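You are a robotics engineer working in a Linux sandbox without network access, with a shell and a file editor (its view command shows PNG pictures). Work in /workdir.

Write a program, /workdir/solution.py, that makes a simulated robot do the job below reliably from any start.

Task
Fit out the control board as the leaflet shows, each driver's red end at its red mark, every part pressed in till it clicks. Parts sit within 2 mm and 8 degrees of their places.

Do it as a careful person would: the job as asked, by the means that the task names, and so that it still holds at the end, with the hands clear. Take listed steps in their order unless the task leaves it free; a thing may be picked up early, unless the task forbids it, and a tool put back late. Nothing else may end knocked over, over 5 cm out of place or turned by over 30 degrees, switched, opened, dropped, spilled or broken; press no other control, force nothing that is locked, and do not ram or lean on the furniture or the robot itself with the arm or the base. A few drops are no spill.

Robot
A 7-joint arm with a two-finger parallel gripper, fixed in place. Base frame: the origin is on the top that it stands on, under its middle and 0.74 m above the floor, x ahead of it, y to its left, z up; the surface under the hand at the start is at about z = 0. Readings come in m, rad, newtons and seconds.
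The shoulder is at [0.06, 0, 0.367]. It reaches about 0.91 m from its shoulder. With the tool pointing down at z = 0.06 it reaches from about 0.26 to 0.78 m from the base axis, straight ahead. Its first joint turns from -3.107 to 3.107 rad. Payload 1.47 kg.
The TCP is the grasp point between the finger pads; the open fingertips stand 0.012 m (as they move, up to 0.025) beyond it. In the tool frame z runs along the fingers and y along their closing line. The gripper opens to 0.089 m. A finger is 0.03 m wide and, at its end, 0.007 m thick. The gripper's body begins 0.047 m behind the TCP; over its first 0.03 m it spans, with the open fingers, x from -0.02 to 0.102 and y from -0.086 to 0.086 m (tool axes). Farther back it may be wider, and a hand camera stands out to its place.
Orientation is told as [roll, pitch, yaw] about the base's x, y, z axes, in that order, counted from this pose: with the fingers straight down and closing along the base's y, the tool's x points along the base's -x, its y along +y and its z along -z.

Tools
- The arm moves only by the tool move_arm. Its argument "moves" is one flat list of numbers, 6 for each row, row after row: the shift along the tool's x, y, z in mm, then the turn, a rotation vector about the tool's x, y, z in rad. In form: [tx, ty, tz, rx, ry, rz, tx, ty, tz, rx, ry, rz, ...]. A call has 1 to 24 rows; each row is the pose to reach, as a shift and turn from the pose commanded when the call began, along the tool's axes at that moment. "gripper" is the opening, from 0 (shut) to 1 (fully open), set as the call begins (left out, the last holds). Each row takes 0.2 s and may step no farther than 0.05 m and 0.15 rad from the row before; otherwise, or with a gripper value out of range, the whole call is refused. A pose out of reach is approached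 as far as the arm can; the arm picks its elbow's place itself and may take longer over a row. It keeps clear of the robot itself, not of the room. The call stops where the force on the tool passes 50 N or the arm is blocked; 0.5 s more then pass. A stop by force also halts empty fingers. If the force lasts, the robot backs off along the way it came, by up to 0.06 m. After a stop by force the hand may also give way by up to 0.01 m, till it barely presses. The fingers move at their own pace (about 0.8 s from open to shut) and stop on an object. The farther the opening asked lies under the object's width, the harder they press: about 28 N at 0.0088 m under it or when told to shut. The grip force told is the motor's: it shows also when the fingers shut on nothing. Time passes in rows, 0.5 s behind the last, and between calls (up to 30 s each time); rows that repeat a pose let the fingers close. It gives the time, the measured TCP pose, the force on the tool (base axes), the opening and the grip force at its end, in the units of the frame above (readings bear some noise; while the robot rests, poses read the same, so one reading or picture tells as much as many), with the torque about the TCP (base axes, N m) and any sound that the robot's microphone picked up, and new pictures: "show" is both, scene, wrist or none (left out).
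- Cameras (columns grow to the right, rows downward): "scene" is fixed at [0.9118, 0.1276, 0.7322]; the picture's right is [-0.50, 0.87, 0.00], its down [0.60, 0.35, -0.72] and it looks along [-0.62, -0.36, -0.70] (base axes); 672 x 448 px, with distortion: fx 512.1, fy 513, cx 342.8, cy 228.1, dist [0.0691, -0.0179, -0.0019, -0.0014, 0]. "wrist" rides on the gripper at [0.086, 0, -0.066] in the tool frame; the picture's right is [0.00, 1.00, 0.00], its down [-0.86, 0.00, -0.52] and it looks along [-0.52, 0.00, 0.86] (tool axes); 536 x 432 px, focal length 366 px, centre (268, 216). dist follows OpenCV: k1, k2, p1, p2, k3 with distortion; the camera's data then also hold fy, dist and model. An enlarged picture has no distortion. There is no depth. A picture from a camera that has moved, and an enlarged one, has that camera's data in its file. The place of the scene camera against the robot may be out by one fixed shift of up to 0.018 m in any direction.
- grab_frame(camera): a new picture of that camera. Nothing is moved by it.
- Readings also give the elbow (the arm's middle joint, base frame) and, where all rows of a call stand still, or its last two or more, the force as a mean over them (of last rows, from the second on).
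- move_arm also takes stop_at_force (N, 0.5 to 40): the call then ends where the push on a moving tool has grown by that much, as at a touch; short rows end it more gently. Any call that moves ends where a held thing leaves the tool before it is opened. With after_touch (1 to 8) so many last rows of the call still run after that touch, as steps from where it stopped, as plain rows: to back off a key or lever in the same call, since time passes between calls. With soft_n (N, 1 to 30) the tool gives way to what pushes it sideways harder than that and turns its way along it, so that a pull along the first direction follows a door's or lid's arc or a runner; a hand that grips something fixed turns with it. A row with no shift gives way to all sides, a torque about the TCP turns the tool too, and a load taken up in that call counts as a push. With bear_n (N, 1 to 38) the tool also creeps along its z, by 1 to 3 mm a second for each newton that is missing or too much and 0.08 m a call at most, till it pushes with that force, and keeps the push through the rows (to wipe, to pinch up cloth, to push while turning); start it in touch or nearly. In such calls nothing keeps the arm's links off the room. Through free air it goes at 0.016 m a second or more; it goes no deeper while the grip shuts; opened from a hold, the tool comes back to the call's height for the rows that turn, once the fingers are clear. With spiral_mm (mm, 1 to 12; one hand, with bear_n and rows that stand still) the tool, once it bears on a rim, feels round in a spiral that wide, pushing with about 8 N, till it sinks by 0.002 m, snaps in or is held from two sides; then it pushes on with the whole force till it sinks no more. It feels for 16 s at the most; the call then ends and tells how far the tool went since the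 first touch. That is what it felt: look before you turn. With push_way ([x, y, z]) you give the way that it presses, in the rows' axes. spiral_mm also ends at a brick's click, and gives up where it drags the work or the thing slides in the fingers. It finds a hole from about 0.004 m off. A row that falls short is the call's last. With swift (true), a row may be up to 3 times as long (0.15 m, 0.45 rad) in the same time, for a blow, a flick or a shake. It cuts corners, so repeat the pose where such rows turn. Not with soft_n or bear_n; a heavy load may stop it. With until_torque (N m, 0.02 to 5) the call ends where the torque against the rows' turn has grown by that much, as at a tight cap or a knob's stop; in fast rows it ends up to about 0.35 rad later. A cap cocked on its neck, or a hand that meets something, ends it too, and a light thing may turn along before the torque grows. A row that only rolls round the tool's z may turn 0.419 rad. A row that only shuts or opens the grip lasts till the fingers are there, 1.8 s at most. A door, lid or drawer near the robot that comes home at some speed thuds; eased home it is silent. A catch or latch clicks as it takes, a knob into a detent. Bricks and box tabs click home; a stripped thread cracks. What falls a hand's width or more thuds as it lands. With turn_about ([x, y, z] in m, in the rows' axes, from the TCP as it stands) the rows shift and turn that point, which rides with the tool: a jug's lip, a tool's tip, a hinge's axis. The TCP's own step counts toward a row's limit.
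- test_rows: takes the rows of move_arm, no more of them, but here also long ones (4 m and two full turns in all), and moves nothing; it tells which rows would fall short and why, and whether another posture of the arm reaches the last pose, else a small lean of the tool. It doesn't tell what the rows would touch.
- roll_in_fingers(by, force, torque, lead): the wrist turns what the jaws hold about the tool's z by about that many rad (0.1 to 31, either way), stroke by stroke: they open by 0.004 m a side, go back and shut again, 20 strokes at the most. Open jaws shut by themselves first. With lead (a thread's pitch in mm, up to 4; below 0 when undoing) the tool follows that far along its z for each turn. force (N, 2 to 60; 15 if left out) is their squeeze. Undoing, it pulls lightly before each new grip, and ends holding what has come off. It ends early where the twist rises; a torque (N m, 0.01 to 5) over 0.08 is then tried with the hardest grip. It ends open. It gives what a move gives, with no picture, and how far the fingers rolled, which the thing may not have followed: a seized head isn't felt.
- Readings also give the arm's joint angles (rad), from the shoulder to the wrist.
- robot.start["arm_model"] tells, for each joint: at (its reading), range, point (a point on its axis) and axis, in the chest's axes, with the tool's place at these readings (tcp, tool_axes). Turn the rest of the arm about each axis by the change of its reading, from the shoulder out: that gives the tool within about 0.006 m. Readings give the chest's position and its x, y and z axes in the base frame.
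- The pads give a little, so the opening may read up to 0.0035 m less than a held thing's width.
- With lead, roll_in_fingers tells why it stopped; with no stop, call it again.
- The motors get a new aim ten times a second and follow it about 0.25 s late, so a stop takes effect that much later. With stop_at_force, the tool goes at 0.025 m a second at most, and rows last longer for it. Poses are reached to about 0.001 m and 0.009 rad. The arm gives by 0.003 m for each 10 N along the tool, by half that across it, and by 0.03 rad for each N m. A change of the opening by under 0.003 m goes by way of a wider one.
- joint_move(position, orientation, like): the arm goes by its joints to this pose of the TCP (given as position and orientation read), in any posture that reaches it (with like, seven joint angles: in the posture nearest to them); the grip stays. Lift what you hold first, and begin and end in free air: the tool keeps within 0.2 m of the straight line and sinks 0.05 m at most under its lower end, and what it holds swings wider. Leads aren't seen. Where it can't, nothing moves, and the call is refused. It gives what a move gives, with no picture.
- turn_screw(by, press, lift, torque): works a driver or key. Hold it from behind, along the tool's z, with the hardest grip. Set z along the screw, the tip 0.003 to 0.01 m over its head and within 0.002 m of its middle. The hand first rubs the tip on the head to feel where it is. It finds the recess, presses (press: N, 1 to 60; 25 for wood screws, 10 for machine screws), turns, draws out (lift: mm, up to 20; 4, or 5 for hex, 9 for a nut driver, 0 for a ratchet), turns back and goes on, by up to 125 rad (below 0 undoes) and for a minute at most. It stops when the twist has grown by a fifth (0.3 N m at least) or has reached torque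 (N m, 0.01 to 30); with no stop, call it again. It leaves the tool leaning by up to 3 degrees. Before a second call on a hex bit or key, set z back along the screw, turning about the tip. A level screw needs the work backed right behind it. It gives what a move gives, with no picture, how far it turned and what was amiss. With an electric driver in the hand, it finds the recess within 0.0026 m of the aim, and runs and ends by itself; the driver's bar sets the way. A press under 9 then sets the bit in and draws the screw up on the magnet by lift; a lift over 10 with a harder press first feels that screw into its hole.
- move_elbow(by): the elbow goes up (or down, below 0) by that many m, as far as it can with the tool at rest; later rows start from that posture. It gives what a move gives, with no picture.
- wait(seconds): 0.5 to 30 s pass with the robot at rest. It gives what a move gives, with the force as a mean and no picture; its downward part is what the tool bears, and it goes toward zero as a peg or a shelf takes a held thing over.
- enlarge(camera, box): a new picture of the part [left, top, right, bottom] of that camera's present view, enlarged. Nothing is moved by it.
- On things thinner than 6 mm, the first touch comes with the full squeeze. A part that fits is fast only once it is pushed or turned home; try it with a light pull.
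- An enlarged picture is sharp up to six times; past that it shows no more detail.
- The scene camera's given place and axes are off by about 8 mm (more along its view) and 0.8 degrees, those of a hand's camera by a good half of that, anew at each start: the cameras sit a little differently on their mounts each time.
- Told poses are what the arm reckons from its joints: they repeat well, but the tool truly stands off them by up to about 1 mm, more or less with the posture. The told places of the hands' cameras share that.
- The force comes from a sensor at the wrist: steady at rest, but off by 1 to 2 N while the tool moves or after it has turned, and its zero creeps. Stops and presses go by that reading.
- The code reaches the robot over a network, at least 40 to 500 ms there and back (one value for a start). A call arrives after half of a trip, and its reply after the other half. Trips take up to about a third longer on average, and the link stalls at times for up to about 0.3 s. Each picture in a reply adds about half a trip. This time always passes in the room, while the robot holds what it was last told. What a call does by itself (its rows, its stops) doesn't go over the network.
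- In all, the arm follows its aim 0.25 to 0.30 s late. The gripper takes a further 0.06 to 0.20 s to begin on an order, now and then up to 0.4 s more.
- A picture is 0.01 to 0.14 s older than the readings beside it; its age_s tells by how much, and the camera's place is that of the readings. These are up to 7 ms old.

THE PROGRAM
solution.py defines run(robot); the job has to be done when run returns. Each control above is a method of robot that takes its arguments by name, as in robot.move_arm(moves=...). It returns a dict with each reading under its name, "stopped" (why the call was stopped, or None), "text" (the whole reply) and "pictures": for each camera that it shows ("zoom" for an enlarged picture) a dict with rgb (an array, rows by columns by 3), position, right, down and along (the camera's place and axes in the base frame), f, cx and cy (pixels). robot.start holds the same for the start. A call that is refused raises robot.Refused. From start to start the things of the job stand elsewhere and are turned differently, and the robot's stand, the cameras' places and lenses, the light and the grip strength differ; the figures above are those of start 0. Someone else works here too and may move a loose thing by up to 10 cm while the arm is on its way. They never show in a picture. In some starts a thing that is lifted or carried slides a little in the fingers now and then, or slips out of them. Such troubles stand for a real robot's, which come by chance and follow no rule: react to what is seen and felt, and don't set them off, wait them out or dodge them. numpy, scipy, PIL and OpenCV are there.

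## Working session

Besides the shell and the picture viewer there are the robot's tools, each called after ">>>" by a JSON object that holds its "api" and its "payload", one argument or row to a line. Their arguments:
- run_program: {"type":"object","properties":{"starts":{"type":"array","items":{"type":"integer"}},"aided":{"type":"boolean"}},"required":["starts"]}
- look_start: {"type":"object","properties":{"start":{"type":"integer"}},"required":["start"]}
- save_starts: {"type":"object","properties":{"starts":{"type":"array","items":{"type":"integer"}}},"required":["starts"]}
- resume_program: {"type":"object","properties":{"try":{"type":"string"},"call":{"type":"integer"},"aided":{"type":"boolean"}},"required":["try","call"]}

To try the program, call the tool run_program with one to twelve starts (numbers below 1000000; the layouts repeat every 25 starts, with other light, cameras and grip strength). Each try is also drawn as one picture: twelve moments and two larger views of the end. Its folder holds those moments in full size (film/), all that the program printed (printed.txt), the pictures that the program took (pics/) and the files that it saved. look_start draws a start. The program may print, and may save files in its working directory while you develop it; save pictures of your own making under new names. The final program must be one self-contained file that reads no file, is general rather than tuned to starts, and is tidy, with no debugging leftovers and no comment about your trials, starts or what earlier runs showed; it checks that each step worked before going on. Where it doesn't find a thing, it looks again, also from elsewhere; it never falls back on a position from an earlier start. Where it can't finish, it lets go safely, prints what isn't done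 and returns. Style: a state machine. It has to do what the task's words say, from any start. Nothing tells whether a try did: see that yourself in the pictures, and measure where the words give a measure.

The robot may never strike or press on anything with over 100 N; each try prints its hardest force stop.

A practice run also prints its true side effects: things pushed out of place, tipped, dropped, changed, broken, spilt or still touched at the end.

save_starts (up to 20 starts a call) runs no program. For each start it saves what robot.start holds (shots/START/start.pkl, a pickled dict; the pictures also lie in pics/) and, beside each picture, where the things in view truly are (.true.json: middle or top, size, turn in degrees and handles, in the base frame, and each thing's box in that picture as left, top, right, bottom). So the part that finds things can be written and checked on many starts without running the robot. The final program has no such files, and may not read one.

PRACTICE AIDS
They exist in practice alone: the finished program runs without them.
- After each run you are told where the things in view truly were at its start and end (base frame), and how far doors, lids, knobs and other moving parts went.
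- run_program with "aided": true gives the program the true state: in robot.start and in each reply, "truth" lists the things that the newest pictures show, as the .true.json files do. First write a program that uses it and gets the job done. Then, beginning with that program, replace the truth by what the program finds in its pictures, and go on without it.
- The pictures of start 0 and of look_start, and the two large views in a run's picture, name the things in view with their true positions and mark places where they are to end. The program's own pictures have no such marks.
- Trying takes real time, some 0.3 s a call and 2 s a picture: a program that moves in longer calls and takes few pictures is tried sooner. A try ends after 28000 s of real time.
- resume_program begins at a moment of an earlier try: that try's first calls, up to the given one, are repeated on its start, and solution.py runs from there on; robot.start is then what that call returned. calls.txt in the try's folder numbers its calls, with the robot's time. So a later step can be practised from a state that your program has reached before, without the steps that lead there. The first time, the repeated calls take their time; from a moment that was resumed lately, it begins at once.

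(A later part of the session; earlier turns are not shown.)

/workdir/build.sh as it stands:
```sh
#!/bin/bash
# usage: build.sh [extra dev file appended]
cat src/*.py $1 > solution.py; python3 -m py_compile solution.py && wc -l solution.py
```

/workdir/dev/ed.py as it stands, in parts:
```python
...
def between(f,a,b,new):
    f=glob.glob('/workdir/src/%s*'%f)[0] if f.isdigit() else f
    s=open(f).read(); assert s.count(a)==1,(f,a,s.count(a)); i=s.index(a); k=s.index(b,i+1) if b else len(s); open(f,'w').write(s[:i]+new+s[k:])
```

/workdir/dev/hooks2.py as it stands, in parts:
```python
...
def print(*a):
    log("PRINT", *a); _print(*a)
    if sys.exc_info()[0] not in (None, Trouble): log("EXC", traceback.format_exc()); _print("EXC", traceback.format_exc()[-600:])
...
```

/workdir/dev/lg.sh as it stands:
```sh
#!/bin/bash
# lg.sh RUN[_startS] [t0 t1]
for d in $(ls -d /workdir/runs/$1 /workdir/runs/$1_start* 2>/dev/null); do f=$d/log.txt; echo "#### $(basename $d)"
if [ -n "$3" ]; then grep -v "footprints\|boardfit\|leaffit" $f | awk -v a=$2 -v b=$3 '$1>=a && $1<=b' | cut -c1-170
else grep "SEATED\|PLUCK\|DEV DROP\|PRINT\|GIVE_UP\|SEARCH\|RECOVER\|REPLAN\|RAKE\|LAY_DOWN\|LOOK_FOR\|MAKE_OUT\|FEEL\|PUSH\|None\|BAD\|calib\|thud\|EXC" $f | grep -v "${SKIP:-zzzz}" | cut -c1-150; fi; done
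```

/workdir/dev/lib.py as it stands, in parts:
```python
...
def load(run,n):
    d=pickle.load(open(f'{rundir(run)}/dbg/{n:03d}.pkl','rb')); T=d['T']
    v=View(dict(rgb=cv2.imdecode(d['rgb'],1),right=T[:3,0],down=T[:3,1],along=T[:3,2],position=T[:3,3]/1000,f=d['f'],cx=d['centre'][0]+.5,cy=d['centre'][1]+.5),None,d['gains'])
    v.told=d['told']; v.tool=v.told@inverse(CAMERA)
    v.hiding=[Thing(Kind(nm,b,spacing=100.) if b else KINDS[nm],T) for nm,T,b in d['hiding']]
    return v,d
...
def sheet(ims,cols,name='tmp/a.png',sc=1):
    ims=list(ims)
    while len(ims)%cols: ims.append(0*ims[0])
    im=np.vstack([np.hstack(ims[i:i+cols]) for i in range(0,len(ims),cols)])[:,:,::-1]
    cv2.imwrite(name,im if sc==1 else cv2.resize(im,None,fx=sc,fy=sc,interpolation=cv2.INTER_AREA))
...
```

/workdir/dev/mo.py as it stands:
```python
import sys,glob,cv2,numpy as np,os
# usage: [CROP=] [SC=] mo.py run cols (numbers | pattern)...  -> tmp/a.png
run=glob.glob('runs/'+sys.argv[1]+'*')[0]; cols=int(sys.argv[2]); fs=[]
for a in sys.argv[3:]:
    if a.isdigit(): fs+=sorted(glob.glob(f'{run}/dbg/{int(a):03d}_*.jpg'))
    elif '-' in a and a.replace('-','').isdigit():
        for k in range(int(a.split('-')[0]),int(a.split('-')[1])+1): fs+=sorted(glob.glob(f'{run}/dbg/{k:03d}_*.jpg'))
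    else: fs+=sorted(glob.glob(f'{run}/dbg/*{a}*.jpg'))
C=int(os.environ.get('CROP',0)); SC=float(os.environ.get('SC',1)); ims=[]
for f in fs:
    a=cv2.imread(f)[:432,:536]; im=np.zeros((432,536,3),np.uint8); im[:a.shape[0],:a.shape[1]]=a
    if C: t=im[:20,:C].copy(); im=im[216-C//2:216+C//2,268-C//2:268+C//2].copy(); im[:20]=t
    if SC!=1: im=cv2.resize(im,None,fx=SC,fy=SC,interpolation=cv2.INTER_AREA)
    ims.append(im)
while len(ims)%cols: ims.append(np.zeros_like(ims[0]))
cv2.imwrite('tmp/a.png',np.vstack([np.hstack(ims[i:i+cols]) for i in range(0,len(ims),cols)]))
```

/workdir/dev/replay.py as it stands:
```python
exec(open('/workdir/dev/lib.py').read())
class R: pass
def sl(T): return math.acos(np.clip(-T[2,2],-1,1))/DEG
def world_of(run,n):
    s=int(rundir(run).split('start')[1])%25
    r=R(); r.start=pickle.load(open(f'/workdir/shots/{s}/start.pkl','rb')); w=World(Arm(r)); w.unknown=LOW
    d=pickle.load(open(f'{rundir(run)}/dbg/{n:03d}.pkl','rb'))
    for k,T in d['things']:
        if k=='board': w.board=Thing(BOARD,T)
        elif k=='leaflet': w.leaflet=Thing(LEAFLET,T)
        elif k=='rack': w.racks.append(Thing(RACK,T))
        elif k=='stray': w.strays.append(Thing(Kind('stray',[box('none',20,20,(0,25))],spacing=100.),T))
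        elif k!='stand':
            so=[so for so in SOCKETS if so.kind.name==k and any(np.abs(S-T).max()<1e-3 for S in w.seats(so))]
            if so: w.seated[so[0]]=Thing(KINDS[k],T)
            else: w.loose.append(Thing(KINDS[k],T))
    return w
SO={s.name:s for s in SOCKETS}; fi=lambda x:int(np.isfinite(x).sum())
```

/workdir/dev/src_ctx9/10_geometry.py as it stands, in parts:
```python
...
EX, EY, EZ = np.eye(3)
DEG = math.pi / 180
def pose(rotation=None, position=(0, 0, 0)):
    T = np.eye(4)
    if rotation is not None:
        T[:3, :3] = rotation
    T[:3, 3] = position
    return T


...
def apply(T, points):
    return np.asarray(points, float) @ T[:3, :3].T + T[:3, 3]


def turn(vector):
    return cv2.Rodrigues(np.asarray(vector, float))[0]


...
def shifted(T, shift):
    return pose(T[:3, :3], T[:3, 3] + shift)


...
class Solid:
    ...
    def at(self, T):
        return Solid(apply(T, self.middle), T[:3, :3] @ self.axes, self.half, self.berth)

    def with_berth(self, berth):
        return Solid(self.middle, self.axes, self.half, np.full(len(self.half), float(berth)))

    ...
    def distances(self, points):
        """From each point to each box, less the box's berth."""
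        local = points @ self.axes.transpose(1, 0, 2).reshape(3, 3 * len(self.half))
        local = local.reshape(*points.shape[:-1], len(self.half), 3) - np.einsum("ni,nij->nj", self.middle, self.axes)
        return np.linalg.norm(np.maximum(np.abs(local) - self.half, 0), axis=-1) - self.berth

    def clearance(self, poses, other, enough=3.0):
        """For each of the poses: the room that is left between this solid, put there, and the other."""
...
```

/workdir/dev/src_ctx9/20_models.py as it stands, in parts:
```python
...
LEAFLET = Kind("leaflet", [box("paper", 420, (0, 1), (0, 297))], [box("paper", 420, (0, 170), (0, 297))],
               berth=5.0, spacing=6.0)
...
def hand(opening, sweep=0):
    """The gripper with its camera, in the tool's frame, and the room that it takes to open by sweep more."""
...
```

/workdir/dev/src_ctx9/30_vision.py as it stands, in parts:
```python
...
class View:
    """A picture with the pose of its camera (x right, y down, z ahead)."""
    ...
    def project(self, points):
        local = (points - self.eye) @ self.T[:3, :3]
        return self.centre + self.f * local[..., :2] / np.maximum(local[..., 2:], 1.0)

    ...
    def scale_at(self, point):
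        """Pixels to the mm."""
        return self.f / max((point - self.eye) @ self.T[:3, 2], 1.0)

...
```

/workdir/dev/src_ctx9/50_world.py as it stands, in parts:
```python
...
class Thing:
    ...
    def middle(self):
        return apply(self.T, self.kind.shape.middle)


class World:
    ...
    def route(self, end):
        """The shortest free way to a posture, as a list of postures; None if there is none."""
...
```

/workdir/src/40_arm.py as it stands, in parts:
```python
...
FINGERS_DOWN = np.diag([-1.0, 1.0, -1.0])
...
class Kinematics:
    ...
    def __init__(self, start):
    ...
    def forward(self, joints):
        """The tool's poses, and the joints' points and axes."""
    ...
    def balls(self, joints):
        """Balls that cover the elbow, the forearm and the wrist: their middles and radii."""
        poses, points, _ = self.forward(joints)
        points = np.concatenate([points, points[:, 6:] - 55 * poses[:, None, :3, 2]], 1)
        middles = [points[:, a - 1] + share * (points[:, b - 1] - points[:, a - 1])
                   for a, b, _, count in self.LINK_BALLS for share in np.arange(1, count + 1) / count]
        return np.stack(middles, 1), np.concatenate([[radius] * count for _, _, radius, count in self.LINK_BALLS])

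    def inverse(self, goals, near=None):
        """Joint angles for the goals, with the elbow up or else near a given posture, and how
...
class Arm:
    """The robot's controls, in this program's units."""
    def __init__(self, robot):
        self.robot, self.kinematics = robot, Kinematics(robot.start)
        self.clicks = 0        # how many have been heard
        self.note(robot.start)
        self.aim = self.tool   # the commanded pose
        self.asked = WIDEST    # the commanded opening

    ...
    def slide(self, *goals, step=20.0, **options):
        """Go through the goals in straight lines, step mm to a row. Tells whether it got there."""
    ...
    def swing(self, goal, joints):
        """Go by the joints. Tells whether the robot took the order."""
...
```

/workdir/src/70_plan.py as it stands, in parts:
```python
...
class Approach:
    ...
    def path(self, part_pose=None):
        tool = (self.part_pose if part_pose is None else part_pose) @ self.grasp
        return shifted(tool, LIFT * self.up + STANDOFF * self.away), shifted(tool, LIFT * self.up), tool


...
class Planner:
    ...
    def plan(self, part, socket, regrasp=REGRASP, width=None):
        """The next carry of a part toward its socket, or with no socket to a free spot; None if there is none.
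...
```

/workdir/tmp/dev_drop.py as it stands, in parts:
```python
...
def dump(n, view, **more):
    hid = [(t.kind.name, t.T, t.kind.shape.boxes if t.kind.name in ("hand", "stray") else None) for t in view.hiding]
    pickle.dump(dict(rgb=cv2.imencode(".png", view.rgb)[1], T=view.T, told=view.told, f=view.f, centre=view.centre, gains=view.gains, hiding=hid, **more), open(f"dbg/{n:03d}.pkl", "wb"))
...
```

```bash
cd /workdir; dev/lg.sh 029_start41 188 262 | grep -v "LAG\|PRESS " | cut -c1-165; awk '$2>135 && $2<200' runs/029_start41/calls.txt | paste -sd';'; sed -n 190,207p src/20_models.py
```

```text
#### 029_start41
  190   grip #29 q 0.96 s 0.93  change [-0.41 -0.00 0.41 | 0.0 -0.0 -0.0] w 10.8 
  190 == REPLAN X t131
  191   plan axis driver w11.0 slant -1>0 final True to [343. -78.  19.] grip [-3.1  0.1 31.2] 1.1s
  191 == BRING X t131
  192   grip #30 q 0.95 s 0.92  change [-0.01 -0.00 -0.03 | -0.0 -0.2 -0.0] w 10.8 
  194   grip #31 q 0.95 s 0.92  change [0.00 -0.00 -0.01 | -0.0 -0.0 0.0] w 10.8 
  197   #32 board here [-0.01 0.35 -0.18 | 0.0 0.0 -0.0]
  198 == ALIGN X t140
  201   #33 board here [0.03 0.58 0.16 | -0.1 0.0 -0.0]
  202   grip #34 q 0.95 s 0.92  change [0.02 0.00 -0.01 | -0.0 0.0 0.0] w 10.8 OFF [0.70 0.87 9.78 | -0.1 -0.2 -0.1]
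  204   grip #35 q 0.94 s 0.90  change [0.01 -0.00 -0.01 | 0.0 0.0 -0.2] w 10.8 OFF [-0.28 0.42 8.30 | 0.2 0.4 0.0]
  206   grip #36 q 0.94 s 0.90  change [-0.01 0.00 0.01 | -0.1 0.0 0.1] w 10.8 OFF [-0.26 0.42 8.28 | 0.2 0.4 -0.1]
  208   grip #37 q 0.95 s 0.91  change [0.00 0.00 0.00 | -0.0 0.0 0.1] w 10.8 OFF [-0.20 0.37 8.04 | 0.3 -0.1 -0.1]
  211    ! t153 [340.8 -74.9  50.3] F [ 0.3 -0.2 -0.9] heard: snap stopped in row 17: force
  212 CLICK X cam -90 [0.16 -0.12 -0.21 | 0.2 0.1 -0.1] pokes 0
  212 == RELEASE X t156
  215   refit #38 q 0.93 s 0.90 [-0.05 0.16 0.36 | -0.0 -0.1 -0.2]
  217   #39 board here [0.01 0.09 0.06 | 0.1 0.1 -0.0]
  217 SEATED X pokes 0 carries 1 [-0.00 -0.10 0.30 | 0.3 0.0 -0.2] True
  217 == INSPECT Y t159
  224   #40 id axis driver mid [369.5  23.6   7.2] yaw -48 tilt 99 q 0.81 s 0.86 (free 0.81 0.86 low -0.6) rest d 158 3.4s
  224 #41 scan: loose 11 racks 4 strays 4
  232   plan axis driver w13.9 slant 62>38 final False to [343. 301.   6.] grip [-2.6 -1.6 36.1] 8.0s
  232 == REACH Y t165
  238   refit #42 q 0.61 s 0.75 [0.11 -0.11 -0.21 | 1.8 1.9 -0.0]
  240   refit #43 q 0.63 s 0.85 [0.21 -0.09 0.05 | -1.5 -1.2 0.1]
  242    fingers 0.0 -> 14.0 F [ 0.   0.4 -0.3] 28.5
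  244 == BRING Y t188
  245   grip #44 q 0.70 s 0.90  change [-0.07 -0.34 0.09 | 1.8 -0.9 -0.1] w 14.0 
  245 == REPLAN Y t188
  249   plan axis driver w13.9 slant -1>35 final False to [343. 301.   6.] grip [-2.2 -2.  37.2] 3.9s
  249 == BRING Y t188
  251   grip #45 q 0.71 s 0.91  change [-0.05 0.00 0.04 | -0.0 -0.0 -0.0] w 14.0 
  253    swing False [ 0.82  0.57 -0.    1.7  -0.01  1.47  0.03] got [-0.44  0.83  0.13  1.88  0.38  1.48 -2.86] F [-0.2 -0.1 -0.4]
  258   grip #46 q 0.69 s 0.92  change [0.04 0.01 -0.07 | 0.1 -0.0 0.0] w 14.0 
  258 == SET_DOWN Y t199
  261    ! t206 [359.9 316.2  35.2] F [0.1 0.  0.3] stopped in row 11: force
67 137.4 s move_arm;68 137.8 s enlarge;69 138.3 s enlarge;70 140.5 s move_arm;71 140.9 s enlarge;72 141.5 s enlarge;73 142.2 s enlarge;74 143.6 s move_arm;75 143.9 s enlarge;76 145.4 s move_arm;77 145.7 s enlarge;78 147.1 s move_arm;79 147.5 s enlarge;80 148.9 s move_arm;81 153.2 s move_arm;82 155.6 s move_arm;83 157.3 s move_arm;84 159.3 s move_arm;85 159.7 s enlarge;86 160.5 s enlarge;87 161.0 s enlarge;88 163.4 s move_arm;89 165.1 s joint_move;90 165.4 s grab_frame;91 166.1 s enlarge;92 171.7 s move_arm;93 174.5 s joint_move;94 176.1 s joint_move;95 176.5 s enlarge;96 180.0 s move_arm;97 180.3 s enlarge;98 182.6 s move_arm;99 183.9 s wait;100 185.8 s move_arm;101 187.7 s move_arm;102 188.2 s enlarge;103 190.9 s enlarge;104 194.9 s joint_move;105 197.7 s joint_move;106 199.1 s joint_move;107 199.4 s enlarge
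BOARD = board()
TABLE = Solid.of([box("none", 4000, 4000, (-100, 0))], 0.3)
RACK_TOP = 15.0
RACK = Kind("rack", [box("grey", 160, 38, (0, RACK_TOP))], spacing=2.0)

# The leaflet's frame lies in the middle of its foot, z up its face, which leans back.
LEAFLET_LEAN = pose(turn(-EX * 26.8 * DEG))
LEAFLET = Kind("leaflet", [box("paper", 420, (0, 1), (0, 297))], [box("paper", 420, (0, 170), (0, 297))],
               berth=5.0, spacing=6.0)

# What tells a thing from above: a material, its height, the likeness granted to what cannot be seen,
# and rectangles (weight, x, y) that add up.
FOOTPRINTS = {
    BOARD: ("teal", PCB_TOP, 0.0, [(-0.3, 200, 144), (1.3, 174, 118), (-1.15, 158, 102), (0.6, (86, 108), 24),
                                   (0.6, (-108, -86), 24)]),
    RACK: ("grey", RACK_TOP, 0.5, [(-0.6, 180, 58), (1.6, 160, 38)]),
    LEAFLET: ("paper", 0.0, 0.5, [(-0.7, 480, 40), (1.7, 420, (0, 20))]),
}
```

```bash
cd /workdir; export OMP_NUM_THREADS=1 OPENBLAS_NUM_THREADS=1; cat > tmp/g.py <<'EOF'
exec(open('/workdir/dev/replay.py').read())
w=world_of('029_start41',41); K=w.arm.kinematics
P=Planner(w); part=min(w.loose,key=lambda p:np.linalg.norm(p.middle-[369,24,7]))
c=P.plan(part,SO['Y']); far,near,tool=c.taking.path(); print(sl(tool),c.taking.joints)
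L=LEAFLET.solid.at(w.leaflet.T).with_berth(0)
def show(name,js):
    js=np.array(js); m,r=K.balls(js); d=L.distances(m).min(2)-r; k=d.min(1).argmin(); T=K.forward(js)[0]
    h=hand(21).solid.with_berth(0).clearance(T,L,60.0)
    print(name,'balls',d[k].round(),'at',k,'/',len(js),'hand %.0f at %d'%(h.min(),h.argmin()), 'local',apply(inverse(w.leaflet.T),m[k][d[k].argmin()]).round())
j,_=K.inverse(np.array([far,near,tool]),near=c.taking.joints); show('pick',j)
v,d=load('029_start41',40); j0=K.inverse(v.tool[None])[0][0]; print('look',j0); w.arm.joints=j0; w.arm.opening=21
way=w.route(c.taking.joints); print(np.array(way))
for a,b in zip([j0]+way,way): show('to far',np.linspace(a,b,30))
a=np.array([-0.44,0.83,0.13,1.88,0.38,1.48,-2.86]); b=np.array([0.82,0.57,0,1.7,-0.01,1.47,0.03]); show('carry',np.linspace(a,b,60))
v,d=load('029_start41',38); j1=K.inverse(v.tool[None])[0][0]; print('seat',j1); show('seat',[j1]); show('to look',np.linspace(j1,j0,30))
EOF
python3 tmp/g.py; python3 dev/mo.py 029_start41 2 41 42 44 45
```

```text
61.786401174770695 [-0.4   0.79  0.1   1.92  0.4   1.44 -2.88]
pick balls [317. 286. 238. 192. 146. 100.  54.  57.  55.  23.] at 2 / 3 hand 45 at 2 local [-183.  -73.  102.]
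look [ 0.07  0.11 -0.    2.82 -0.01  0.22 -2.67]
[[-0.35  0.31  0.11  2.22  0.37  1.29 -2.78]
 [-0.4   0.79  0.1   1.92  0.4   1.44 -2.88]]
to far balls [490. 456. 404. 352. 300. 248. 197. 181. 161. 145.] at 29 / 30 hand 60 at 0 local [-184. -195.  256.]
to far balls [353. 320. 269. 219. 171. 124.  76.  80.  77.  46.] at 29 / 30 hand 60 at 0 local [-183.  -96.  147.]
carry balls [339. 306. 256. 207. 159. 112.  64.  70.  71.  37.] at 0 / 60 hand 60 at 0 local [-182.  -87.  141.]
seat [-0.26  0.01 -0.    2.88 -0.    0.26 -2.61]
seat balls [566. 536. 488. 442. 398. 354. 310. 265. 215. 239.] at 0 / 1 hand 60 at 0 local [ -95. -265.  147.]
to look balls [566. 536. 488. 442. 398. 354. 310. 265. 215. 239.] at 0 / 30 hand 60 at 0 local [ -95. -265.  147.]
```

```bash
cd /workdir; cat > tmp/x.py <<'EOF'
import pickle
def run(robot):
    arm = Arm(robot); K = arm.kinematics; out = []
    arm.slide(shifted(arm.aim, 60 * EZ))
    for q in ([-0.7, -0.2, 0, 1.6, 0, 1.8, 1.5], [-0.7, -0.2, 0, 1.5, 1.2, 1.4, 1.5], [-0.7, -0.2, 0, 1.5, -1.2, 1.4, 1.5], [-0.7, 0.0, 0, 1.9, 0, 0.0, 1.5],
              [-1.3, 0.0, 0, 1.7, 0, 0.6, 1.5], [-1.3, 0.0, 0, 1.7, 1.6, 1.5, 0], [-1.3, 0.0, 0, 1.7, -1.6, 1.5, 0], [-0.2, -0.3, 0, 1.9, -1.6, 1.5, 0], [-1.5, 0.3, 0, 1.2, 0, 1.5, 0]):
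        q = np.array(q, float); T = K.forward(q[None])[0][0]
        if T[2, 3] < 230: print("low", q, T[:3, 3]); continue
        ok = arm.swing(T, q); p = robot.grab_frame(camera="scene")["pictures"]["scene"]
        out.append((arm.joints, p, arm.opening))
    pickle.dump((robot.start, out), open("arm.pkl", "wb"))
EOF
cat > tmp/g.py <<'EOF'
exec(open('/workdir/dev/replay.py').read())
w=world_of('026_start25',20) if 0 else None
r=R(); r.start=pickle.load(open('/workdir/shots/0/start.pkl','rb')); K=Arm(r).kinematics
print(K.rest)
for q in ([-0.7, -0.2, 0, 1.6, 0, 1.8, 1.5], [-0.7, -0.2, 0, 1.5, 1.2, 1.4, 1.5], [-0.7, -0.2, 0, 1.5, -1.2, 1.4, 1.5], [-0.7, 0.0, 0, 1.9, 0, 0.0, 1.5],
              [-1.3, 0.0, 0, 1.7, 0, 0.6, 1.5], [-1.3, 0.0, 0, 1.7, 1.6, 1.5, 0], [-1.3, 0.0, 0, 1.7, -1.6, 1.5, 0], [-0.2, -0.3, 0, 1.9, -1.6, 1.5, 0], [-1.5, 0.3, 0, 1.2, 0, 1.5, 0]):
    T,P,_=K.forward(np.array([q],float)); v=View(r.start['pictures']['scene']); print(T[0,:3,3].round(),P[0,5].round(),v.project(P[0,5]).round(), v.project(P[0,3]).round())
EOF
export OMP_NUM_THREADS=1; python3 tmp/g.py
```

```text
[-0.96 -0.44  0.1   2.57  0.05  1.    2.24]
[ 350. -244.  549.] [ 303. -205.  799.] [ 358. -374.] [ 603. -191.]
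[ 533. -118.  782.] [ 291. -195.  831.] [ 375. -431.] [ 603. -191.]
[ 256. -446.  782.] [ 291. -195.  831.] [ 375. -431.] [ 603. -191.]
[ 565. -425.  615.] [ 367. -259.  623.] [ 282. -127.] [ 561. -184.]
[ 230. -614.  585.] [ 168. -388.  693.] [ 283. -227.] [ 552. -187.]
[ 425. -413.  688.] [ 168. -388.  693.] [ 283. -227.] [ 552. -187.]
[ -39. -542.  688.] [ 168. -388.  693.] [ 283. -227.] [ 552. -187.]
[ 406. -316.  734.] [362. -61. 730.] [ 477. -264.] [ 609. -191.]
[ 101. -582.  500.] [  93. -472.  733.] [ 261. -269.] [ 482. -164.]
```

```bash
cd /workdir; export OMP_NUM_THREADS=1; cat > tmp/poses.py <<'EOF'
def poses(K):
    out = []
    for az, pitch, roll in ((2.1, 90, 0), (-1.0, 75, 0), (0.5, 90, 0), (3.5, 70, 0), (0, 0, 0), (1.2, 60, 0)):
        for spin in (0, math.pi):
            R = turn(EZ * az) @ turn(-EY * pitch * DEG) @ FINGERS_DOWN @ turn(EZ * spin)
            T = pose(R, np.array([400, -90, 330 if pitch > 30 else 400]) + 250 * R[:, 2]); (q,), (a,) = K.inverse(T[None])
            if np.isfinite(a): out.append((T, q)); break
    return out
EOF
cat > tmp/g.py <<'EOF'
exec(open('/workdir/dev/replay.py').read()); exec(open('tmp/poses.py').read())
r=R(); r.start=pickle.load(open('/workdir/shots/0/start.pkl','rb')); K=Arm(r).kinematics
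for T,q in poses(K):
    _,P,_=K.forward(q[None]); v=View(r.start['pictures']['scene']); print(q,T[:3,3].round(),P[0,5].round(),v.project(P[0,5]).round(), v.project(P[0,6]).round())
EOF
python3 tmp/g.py; cat tmp/poses.py > tmp/x.py; cat >> tmp/x.py <<'EOF'
import pickle
def run(robot):
    arm = Arm(robot); K = arm.kinematics; out = []
    arm.slide(shifted(arm.aim, 60 * EZ))
    for T, q in poses(K):
        ok = arm.swing(T, q); p = robot.grab_frame(camera="scene")["pictures"]["scene"]
        out.append((arm.joints, p, arm.opening))
    pickle.dump((robot.start, out), open("arm.pkl", "wb"))
EOF
./build.sh tmp/x.py
```

```text
[-0.32  0.11  0.    2.48  0.81  1.97  0.39] [274. 126. 330.] [ 374. -102.  400.] [396.  97.] [467. 155.]
[-0.36  0.17 -0.01  2.41 -2.31  0.89 -0.41] [ 530. -293.  265.] [ 386. -124.  396.] [376.  99.] [319. 174.]
[-0.2   0.13  0.01  2.46  2.37  1.15  0.38] [619.  30. 330.] [389. -64. 401.] [418. 110.] [396. 206.]
[-0.25  0.08 -0.    2.53 -0.57  1.66 -0.29] [ 180. -172.  244.] [366. -79. 397.] [414. 101.] [396. 137.]
[-0.26 -0.03  0.    2.67 -0.    0.49  2.88] [400. -90. 150.] [327. -71. 397.] [433.  89.] [390. 174.]
[-0.15  0.13  0.01  2.53  1.51  1.    0.57] [478. 112. 205.] [375. -43. 384.] [437. 121.] [435. 218.]
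2351 solution.py
```

>>> {"api": "run_program", "payload": {
  "starts": [0]
}}

```text
start 0: the program ran to its end; ended at 27 s after 13 calls; force stops 0; side effects: none; picture: runs/030_start0/film.png
truly, at the start (base frame, m): axis driver middle [0.606, -0.075, 0.02], turned -150.0 degrees; extruder driver middle [0.475, -0.245, 0.012], turned -141.0 degrees; axis driver middle [0.434, -0.238, 0.007], turned -180.0 degrees; extruder driver middle [0.643, -0.296, 0.012], turned 54.0 degrees; axis driver middle [0.421, -0.397, 0.012], turned -165.0 degrees; firmware stick middle [0.482, -0.343, 0.027], turned 178.0 degrees; narrow terminal plug middle [0.149, -0.411, 0.01], turned -42.0 degrees; wide terminal plug middle [-0.013, -0.175, 0.01], turned -4.0 degrees; narrow terminal plug middle [-0.044, -0.357, 0.01], turned 16.0 degrees; blade fuse middle [0.195, -0.423, 0.002], turned 57.0 degrees; bed relay middle [0.151, -0.068, 0.012], turned -105.0 degrees; blade fuse middle [0.295, -0.416, 0.002], turned 15.0 degrees; module rack middle [0.085, -0.23, 0.008], turned 180.0 degrees; module rack middle [0.095, -0.34, 0.008], turned 180.0 degrees; control board leaflet middle [0.267, -0.561, 0.133], turned -179.0 degrees; module rack middle [0.534, -0.345, 0.008], turned 178.0 degrees
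truly, at the end (base frame, m): axis driver middle [0.606, -0.075, 0.02], turned -150.0 degrees; extruder driver middle [0.475, -0.245, 0.012], turned -141.0 degrees; axis driver middle [0.434, -0.238, 0.007], turned -180.0 degrees; extruder driver middle [0.643, -0.296, 0.012], turned 54.0 degrees; axis driver middle [0.421, -0.397, 0.012], turned -165.0 degrees; firmware stick middle [0.482, -0.343, 0.027], turned 178.0 degrees; narrow terminal plug middle [0.149, -0.411, 0.01], turned -42.0 degrees; narrow terminal plug middle [-0.044, -0.357, 0.01], turned 16.0 degrees; blade fuse middle [0.195, -0.423, 0.002], turned 57.0 degrees; blade fuse middle [0.295, -0.416, 0.002], turned 15.0 degrees; module rack middle [0.561, -0.101, 0.008], turned -150.0 degrees
```

```bash
cd /workdir; export OMP_NUM_THREADS=1; cat > tmp/g.py <<'EOF'
exec(open('/workdir/dev/replay.py').read())
st,out=pickle.load(open('runs/030_start0/arm.pkl','rb')); r=R(); r.start=st; K=Arm(r).kinematics
ims=[]
for q,p,op in out:
    v=View(p); im=np.ascontiguousarray((255*np.clip(p['rgb']/255*1.3,0,1)**.8).astype('u1')); m,rad=K.balls(q[None]); T=K.forward(q[None])[0][0]
    for c,rr in zip(m[0],rad): cv2.circle(im,tuple(v.project(c).round().astype(int)),int(rr*v.scale_at(c)),(255,0,255),1,cv2.LINE_AA)
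    s=hand(round(op)).solid.at(T)
    for k in range(len(s.half)):
        cs=np.array([s.middle[k]+s.axes[k]@(s.half[k]*g) if hasattr(s,'axes') else 0 for g in itertools.product((-1,1),repeat=3)])
        cv2.polylines(im,[cv2.convexHull(v.project(cs).round().astype(np.int32))],True,(0,255,255),1)
    ims.append(im[:400,140:672])
sheet(ims,3)
EOF
sed -n '/^class Solid/,/def at/p' src/10_geometry.py; python3 tmp/g.py
```

```text
class Solid:
    """Oriented boxes for keeping things apart. Each box wants a berth of its own."""

    def __init__(self, middle, axes, half, berth):
        self.middle, self.axes, self.half, self.berth = middle, axes, half, berth

    @classmethod
    def of(cls, boxes, berth=0.0):
        lo, hi = (np.array([b[k] for b in boxes], float) for k in (1, 2))
        return cls((lo + hi) / 2, np.tile(np.eye(3), (len(lo), 1, 1)), (hi - lo) / 2, berth + np.zeros(len(lo)))

    @classmethod
    def joined(cls, solids):
        return cls(*(np.concatenate(x) for x in zip(*((s.middle, s.axes, s.half, s.berth) for s in solids))))

    def at(self, T):
```

View /workdir/tmp/a.png

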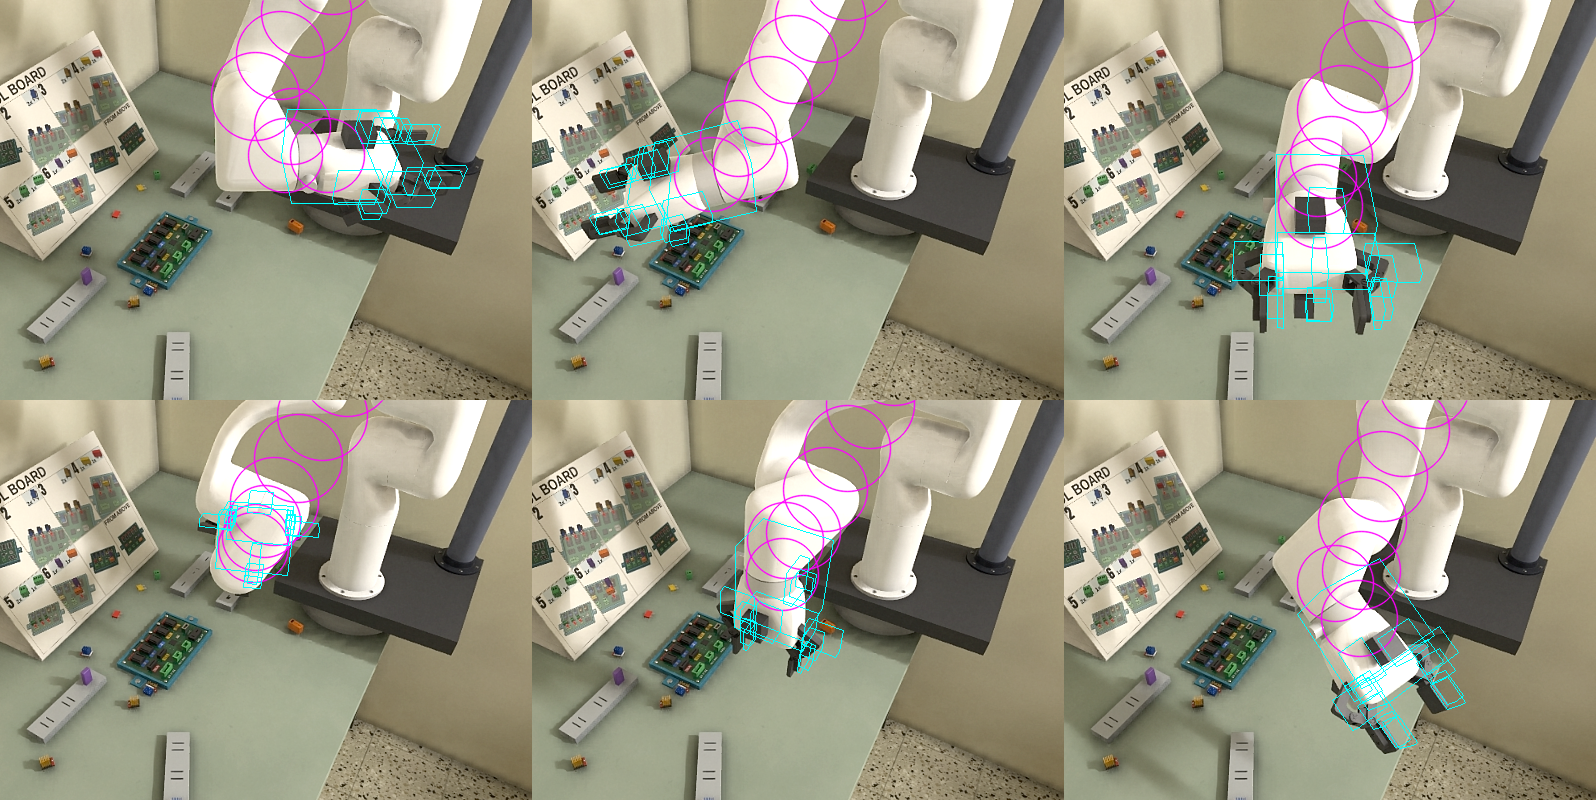

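```bash
cd /workdir; export OMP_NUM_THREADS=1; python3 - <<'EOF'
exec(open('/workdir/dev/ed.py').read())
between('40','    # From joint, to joint','    def __init__(self, start):\n        model','''    # Balls that cover the elbow, the forearm with its bow, and the wrist. Each lies at a joint, shifted
    # along the axes of the last three joints, and has a radius.
    BALLS = np.array([(4, 0, 0, 0, 75), (7, 0, 0, 0, 48), (7, 0, 0, -50, 48), (7, 0, 0, -98, 50), (6, 0, -15, 0, 52)]
                     + [(6, -back, 0, 0, 52) for back in (220, 275, 330)]
                     + [(6, -back, side, 0, 45) for back, side in ((0, 50), (50, 60), (100, 55), (160, 25))])

''')
between('40','''        """Balls that cover the elbow''','    def inverse(self, goals','''        """The middles of the balls in each posture, and their radii."""
        _, points, axes = self.forward(joints)
        return points[:, self.BALLS[:, 0] - 1] + self.BALLS[:, 1:4] @ axes[:, 4:], self.BALLS[:, 4]

''')
EOF
sed -n 14,26p src/40_arm.py; cat > tmp/g.py <<'EOF'
exec(open('/workdir/dev/replay.py').read())
st,out=pickle.load(open('runs/030_start0/arm.pkl','rb')); r=R(); r.start=st; K=Arm(r).kinematics
ims=[]
for q,p,op in out:
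    v=View(p); v.T=shifted(v.T,9*v.T[:3,0]-3*v.T[:3,1]); im=np.ascontiguousarray((255*np.clip(p['rgb']/255*1.05,0,1)**1.2).astype('u1')); m,rad=K.balls(q[None]); T=K.forward(q[None])[0][0]
    for c,rr in zip(m[0],rad): cv2.circle(im,tuple(v.project(c).round().astype(int)),int(rr*v.scale_at(c)),(255,0,255),1,cv2.LINE_AA)
    s=hand(round(op)).solid.at(T)
    for k in range(9):
        cs=np.array([s.middle[k]+s.axes[k]@(s.half[k]*g) for g in itertools.product((-1,1),repeat=3)])
        if k in (0,4): cv2.polylines(im,[cv2.convexHull(v.project(cs).round().astype(np.int32))],True,(0,255,255),1)
    ims.append(im[:400,140:672])
sheet(ims,3)
_,P,A=K.forward(q[None]); print((P[0,5]-P[0,3])@A[0,4], (P[0,6]-P[0,5])@A[0,6], A[0,6]@T[:3,2])
EOF
python3 tmp/g.py
```

```text
class Kinematics:
    """Joint angles to poses and back, for many at once."""

    LEVER = 200.0   # mm that count as much as one rad
    # Balls that cover the elbow, the forearm with its bow, and the wrist. Each lies at a joint, shifted
    # along the axes of the last three joints, and has a radius.
    BALLS = np.array([(4, 0, 0, 0, 75), (7, 0, 0, 0, 48), (7, 0, 0, -50, 48), (7, 0, 0, -98, 50), (6, 0, -15, 0, 52)]
                     + [(6, -back, 0, 0, 52) for back in (220, 275, 330)]
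                     + [(6, -back, side, 0, 45) for back, side in ((0, 50), (50, 60), (100, 55), (160, 25))])

    def __init__(self, start):
        model = start["arm_model"]
        chest = pose(np.array(start["chest axes"]).T, 1000 * np.array(start["chest position"]))
342.520975895192 97.02013514979873 0.9999999999999987
```

View /workdir/tmp/a.png

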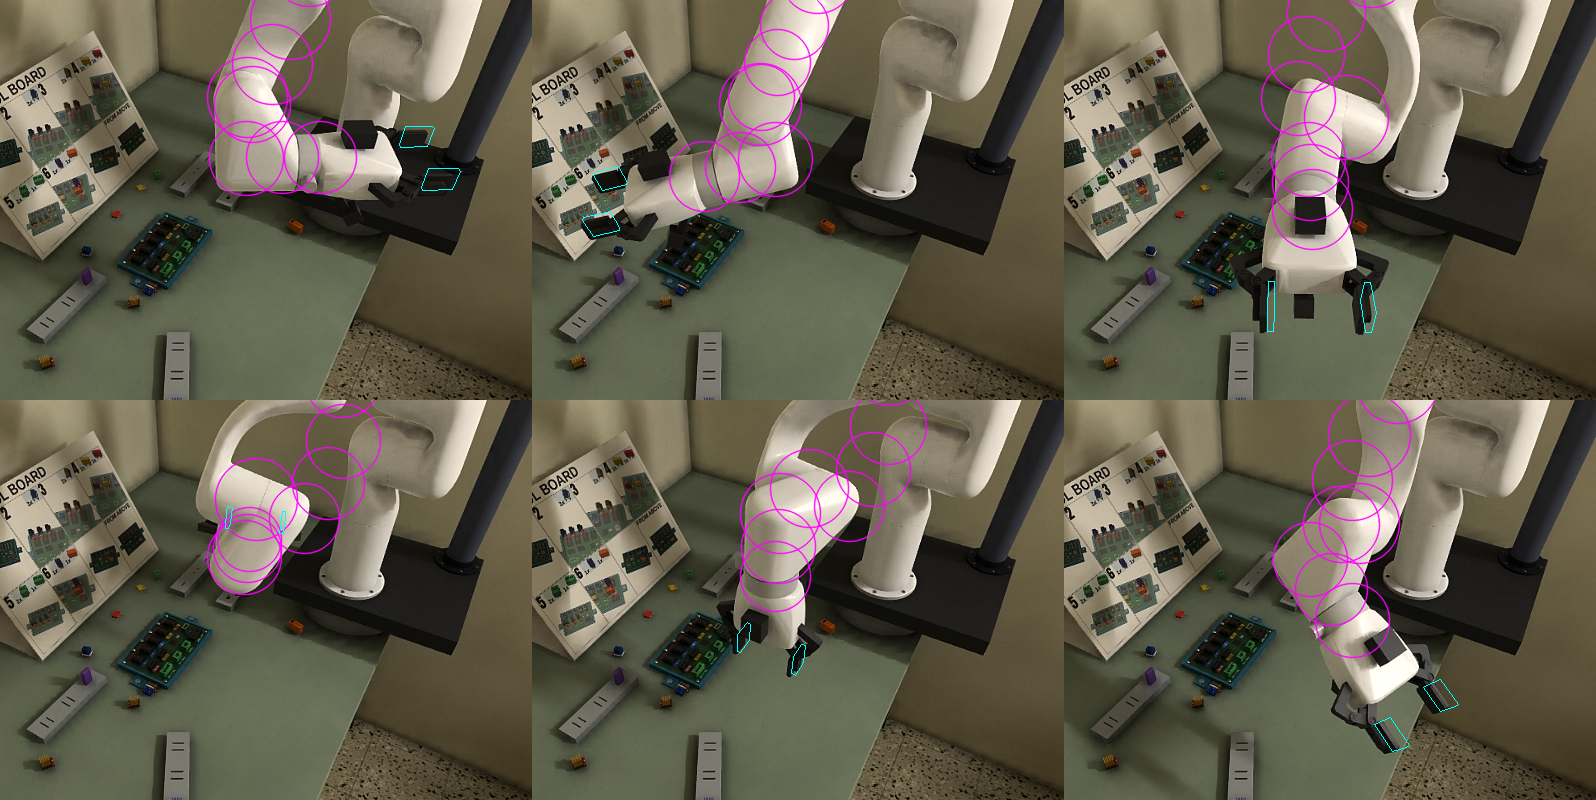

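```bash
cd /workdir && ls && wc -l src/*.py && cat src/40_arm.py
```

```text
__pycache__
build.sh
dev
pics
runs
shots
solution.py
src
start0
tmp
   207 src/10_geometry.py
   240 src/20_models.py
   359 src/30_vision.py
   162 src/40_arm.py
   120 src/50_world.py
   395 src/60_sight.py
   359 src/70_plan.py
   493 src/80_job.py
  2335 total

# ----------------------------------------------------------------------------
# The arm.
# ----------------------------------------------------------------------------

FINGERS_DOWN = np.diag([-1.0, 1.0, -1.0])
CAMERA_TILT = 0.544
CAMERA = pose(np.column_stack([EY, (-math.cos(CAMERA_TILT), 0, -math.sin(CAMERA_TILT)),
                               (-math.sin(CAMERA_TILT), 0, math.cos(CAMERA_TILT))]), (86.2, 0, -65.1))
WIDEST = 88.9
GIVE = 0.3   # mm that the arm yields for each N along the tool


class Kinematics:
    """Joint angles to poses and back, for many at once."""

    LEVER = 200.0   # mm that count as much as one rad
    # Balls that cover the elbow, the forearm with its bow, and the wrist. Each lies at a joint, shifted
    # along the axes of the last three joints, and has a radius.
    BALLS = np.array([(4, 0, 0, 0, 75), (7, 0, 0, 0, 48), (7, 0, 0, -50, 48), (7, 0, 0, -98, 50), (6, 0, -15, 0, 52)]
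                     + [(6, -back, 0, 0, 52) for back in (220, 275, 330)]
                     + [(6, -back, side, 0, 45) for back, side in ((0, 50), (50, 60), (100, 55), (160, 25))])

    def __init__(self, start):
        model = start["arm_model"]
        chest = pose(np.array(start["chest axes"]).T, 1000 * np.array(start["chest position"]))
        self.rest, self.limits = np.array(model["at"]), np.array(model["range"]).T + [[0.15], [-0.15]]
        self.limits[0, 3], self.limits[1, 3] = 0.62, self.limits[1, 3] + 0.05
        self.axes = unit(np.array(model["axis"]) @ chest[:3, :3].T)
        self.points = apply(chest, 1000 * np.array(model["point"]))
        self.tool = chest @ pose(np.array(model["tool_axes"]).T, 1000 * np.array(model["tcp"]))
        self.tool[:3, :3] = turn(rotvec(self.tool[:3, :3]))

    def forward(self, joints):
        """The tool's poses, and the joints' points and axes."""
        R, t, points, axes = np.eye(3), np.zeros((len(joints), 3)), [], []
        for axis, point, angle in zip(self.axes, self.points, (joints - self.rest).T):
            K = np.cross(np.eye(3), axis)
            points.append(R @ point + t)
            R = R @ (np.eye(3) + np.sin(angle)[:, None, None] * K + (1 - np.cos(angle))[:, None, None] * (K @ K))
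            t = points[-1] - R @ point
            axes.append(R @ axis)
        poses = np.tile(np.eye(4), (len(joints), 1, 1))
        poses[:, :3, :3], poses[:, :3, 3] = R, t
        return poses @ self.tool, np.stack(points, 1), np.stack(axes, 1)

    def balls(self, joints):
        """The middles of the balls in each posture, and their radii."""
        _, points, axes = self.forward(joints)
        return points[:, self.BALLS[:, 0] - 1] + self.BALLS[:, 1:4] @ axes[:, 4:], self.BALLS[:, 4]

    def inverse(self, goals, near=None):
        """Joint angles for the goals, with the elbow up or else near a given posture, and how
        awkward each is (infinite if it is out of reach)."""
        joints = np.zeros((len(goals), 7))
        if near is None:
            wrist = goals[:, :3, 3] - 240 * goals[:, :3, 2] - self.points[0]
            joints[:] = (0, 0.4, 0, 1.8, 0, 0.9, 0)
            joints[:, 0] = np.arctan2(wrist[:, 1], wrist[:, 0])
            miss = rotvec(goals[:, :3, :3].transpose(0, 2, 1) @ self.forward(joints)[0][:, :3, :3])
            joints[:, 6] = wrap(-miss[:, 2])
            liked, liking = np.zeros(7), np.array([0, 0, 60, 0, 8, 0, 0])
        else:
            joints[:] = liked = near
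            liking = np.full(7, 10)
        for step in range(28):
            poses, points, axes = self.forward(joints)
            miss = np.c_[goals[:, :3, 3] - poses[:, :3, 3],
                         self.LEVER * rotvec(goals[:, :3, :3] @ poses[:, :3, :3].transpose(0, 2, 1))]
            jacobian = np.concatenate([np.cross(axes, poses[:, None, :3, 3] - points), self.LEVER * axes], 2)
            beyond = joints - np.clip(joints, *self.limits)
            if near is None and step < 14:
                joints[:, 6], beyond[:, 6] = wrap(joints[:, 6]), 0
            barrier, damping = 3000.0 * (beyond != 0), 4000.0 * 0.7 ** step + 20
            normal = jacobian @ jacobian.transpose(0, 2, 1) + np.eye(7) * (liking + barrier + damping)[:, None]
            pull = (jacobian @ miss[..., None])[..., 0] - liking * (joints - liked) - barrier * beyond
            change = np.linalg.solve(normal, pull[..., None])[..., 0]
            joints += change / np.maximum(np.abs(change).max(1, keepdims=True) / 0.5, 1)
        ease = np.linalg.svd(jacobian, compute_uv=False)[:, -1]
        awkward = np.abs(joints[:, 2]) + 0.2 * np.abs(joints[:, 4]) + 15 / np.maximum(ease, 1)
        reached = (np.linalg.norm(miss, axis=1) < 1.5) & (np.abs(beyond).max(1) < 0.05) & (ease > 10)
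        return joints, np.where(reached, awkward, np.inf)


class Trouble(Exception):
    """A step did not work."""


class Arm:
    """The robot's controls, in this program's units."""

    def __init__(self, robot):
        self.robot, self.kinematics = robot, Kinematics(robot.start)
        self.clicks = 0        # how many have been heard
        self.note(robot.start)
        self.aim = self.tool   # the commanded pose
        self.asked = WIDEST    # the commanded opening

    def note(self, reply):
        R = Rotation.from_euler("xyz", reply["orientation"]).as_matrix() @ FINGERS_DOWN
        self.tool = pose(R, 1000 * np.array(reply["position"]))
        self.joints, self.opening = np.array(reply["joint angles"]), 1000 * reply["gripper_width"]
        self.force, self.stopped, self.text = np.array(reply["ft_force"]), reply["stopped"], reply["text"]
        self.laden = self.opening > 2 and reply["gripper_force"] > 1.5   # the fingers press on something
        self.clicks += bool(re.search(r"heard:.*(snap|click)", self.text))

    def rows(self, poses):
        local = [inverse(self.aim) @ T for T in poses]
        return [float(x) for T in local for x in np.r_[T[:3, 3], rotvec(T[:3, :3])]]

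    def slide(self, *goals, step=20.0, **options):
        """Go through the goals in straight lines, step mm to a row. Tells whether it got there."""
        path = [self.aim]
        for goal in goals:
            start, twist = path[-1], difference(goal, path[-1])
            count = math.ceil(max(np.linalg.norm(twist[:3]) / step, np.linalg.norm(twist[3:]) / 0.08, 1e-3))
            path += [nudged(start, twist * (k + 1) / count) for k in range(count)]
        for first in range(1, len(path), 24):
            piece = path[first:first + 24]
            self.note(self.robot.move_arm(moves=self.rows(piece), **options))
            if self.stopped:
                self.aim = self.reached_on(path[first - 1:first + 24])
                return False
            self.aim = piece[-1]
        if np.linalg.norm(self.aim[:3, 3] - self.tool[:3, 3]) > 3 + 1.5 * GIVE * np.linalg.norm(self.force):
            self.aim = self.tool
            return False
        return True

    def reached_on(self, path):
        """The place on a path that the tool has come to."""
        fine = [nudged(a, difference(b, a) * share) for a, b in zip(path, path[1:]) for share in np.linspace(0, 1, 11)]
        nearest = min(fine, key=lambda T: np.linalg.norm(T[:3, 3] - self.tool[:3, 3]))
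        return nearest if np.linalg.norm(nearest[:3, 3] - self.tool[:3, 3]) < 2.5 else self.tool

    def swing(self, goal, joints):
        """Go by the joints. Tells whether the robot took the order."""
        angles = Rotation.from_matrix(goal[:3, :3] @ FINGERS_DOWN).as_euler("xyz")
        try:
            self.note(self.robot.joint_move(position=(goal[:3, 3] / 1000).tolist(), orientation=angles.tolist(),
                                            like=joints.tolist()))
        except self.robot.Refused:
            return False
        self.aim = self.tool if self.stopped else goal
        if self.stopped or np.linalg.norm(goal[:3, 3] - self.tool[:3, 3]) > 6:
            raise Trouble(f"the arm did not get through ({self.stopped})")
        return True

    def grip(self, opening):
        if abs(opening - self.asked) > 0.5:
            self.asked = min(opening, WIDEST)
            self.note(self.robot.move_arm(moves=[0.0] * 18, gripper=self.asked / WIDEST))
            for _ in range(3):
                before = self.opening
                if abs(before - self.asked) < 1.0:
                    break
                self.rest()
                if abs(self.opening - before) < 0.5:
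                    break

    def rest(self):
        self.note(self.robot.wait(seconds=0.5))
```

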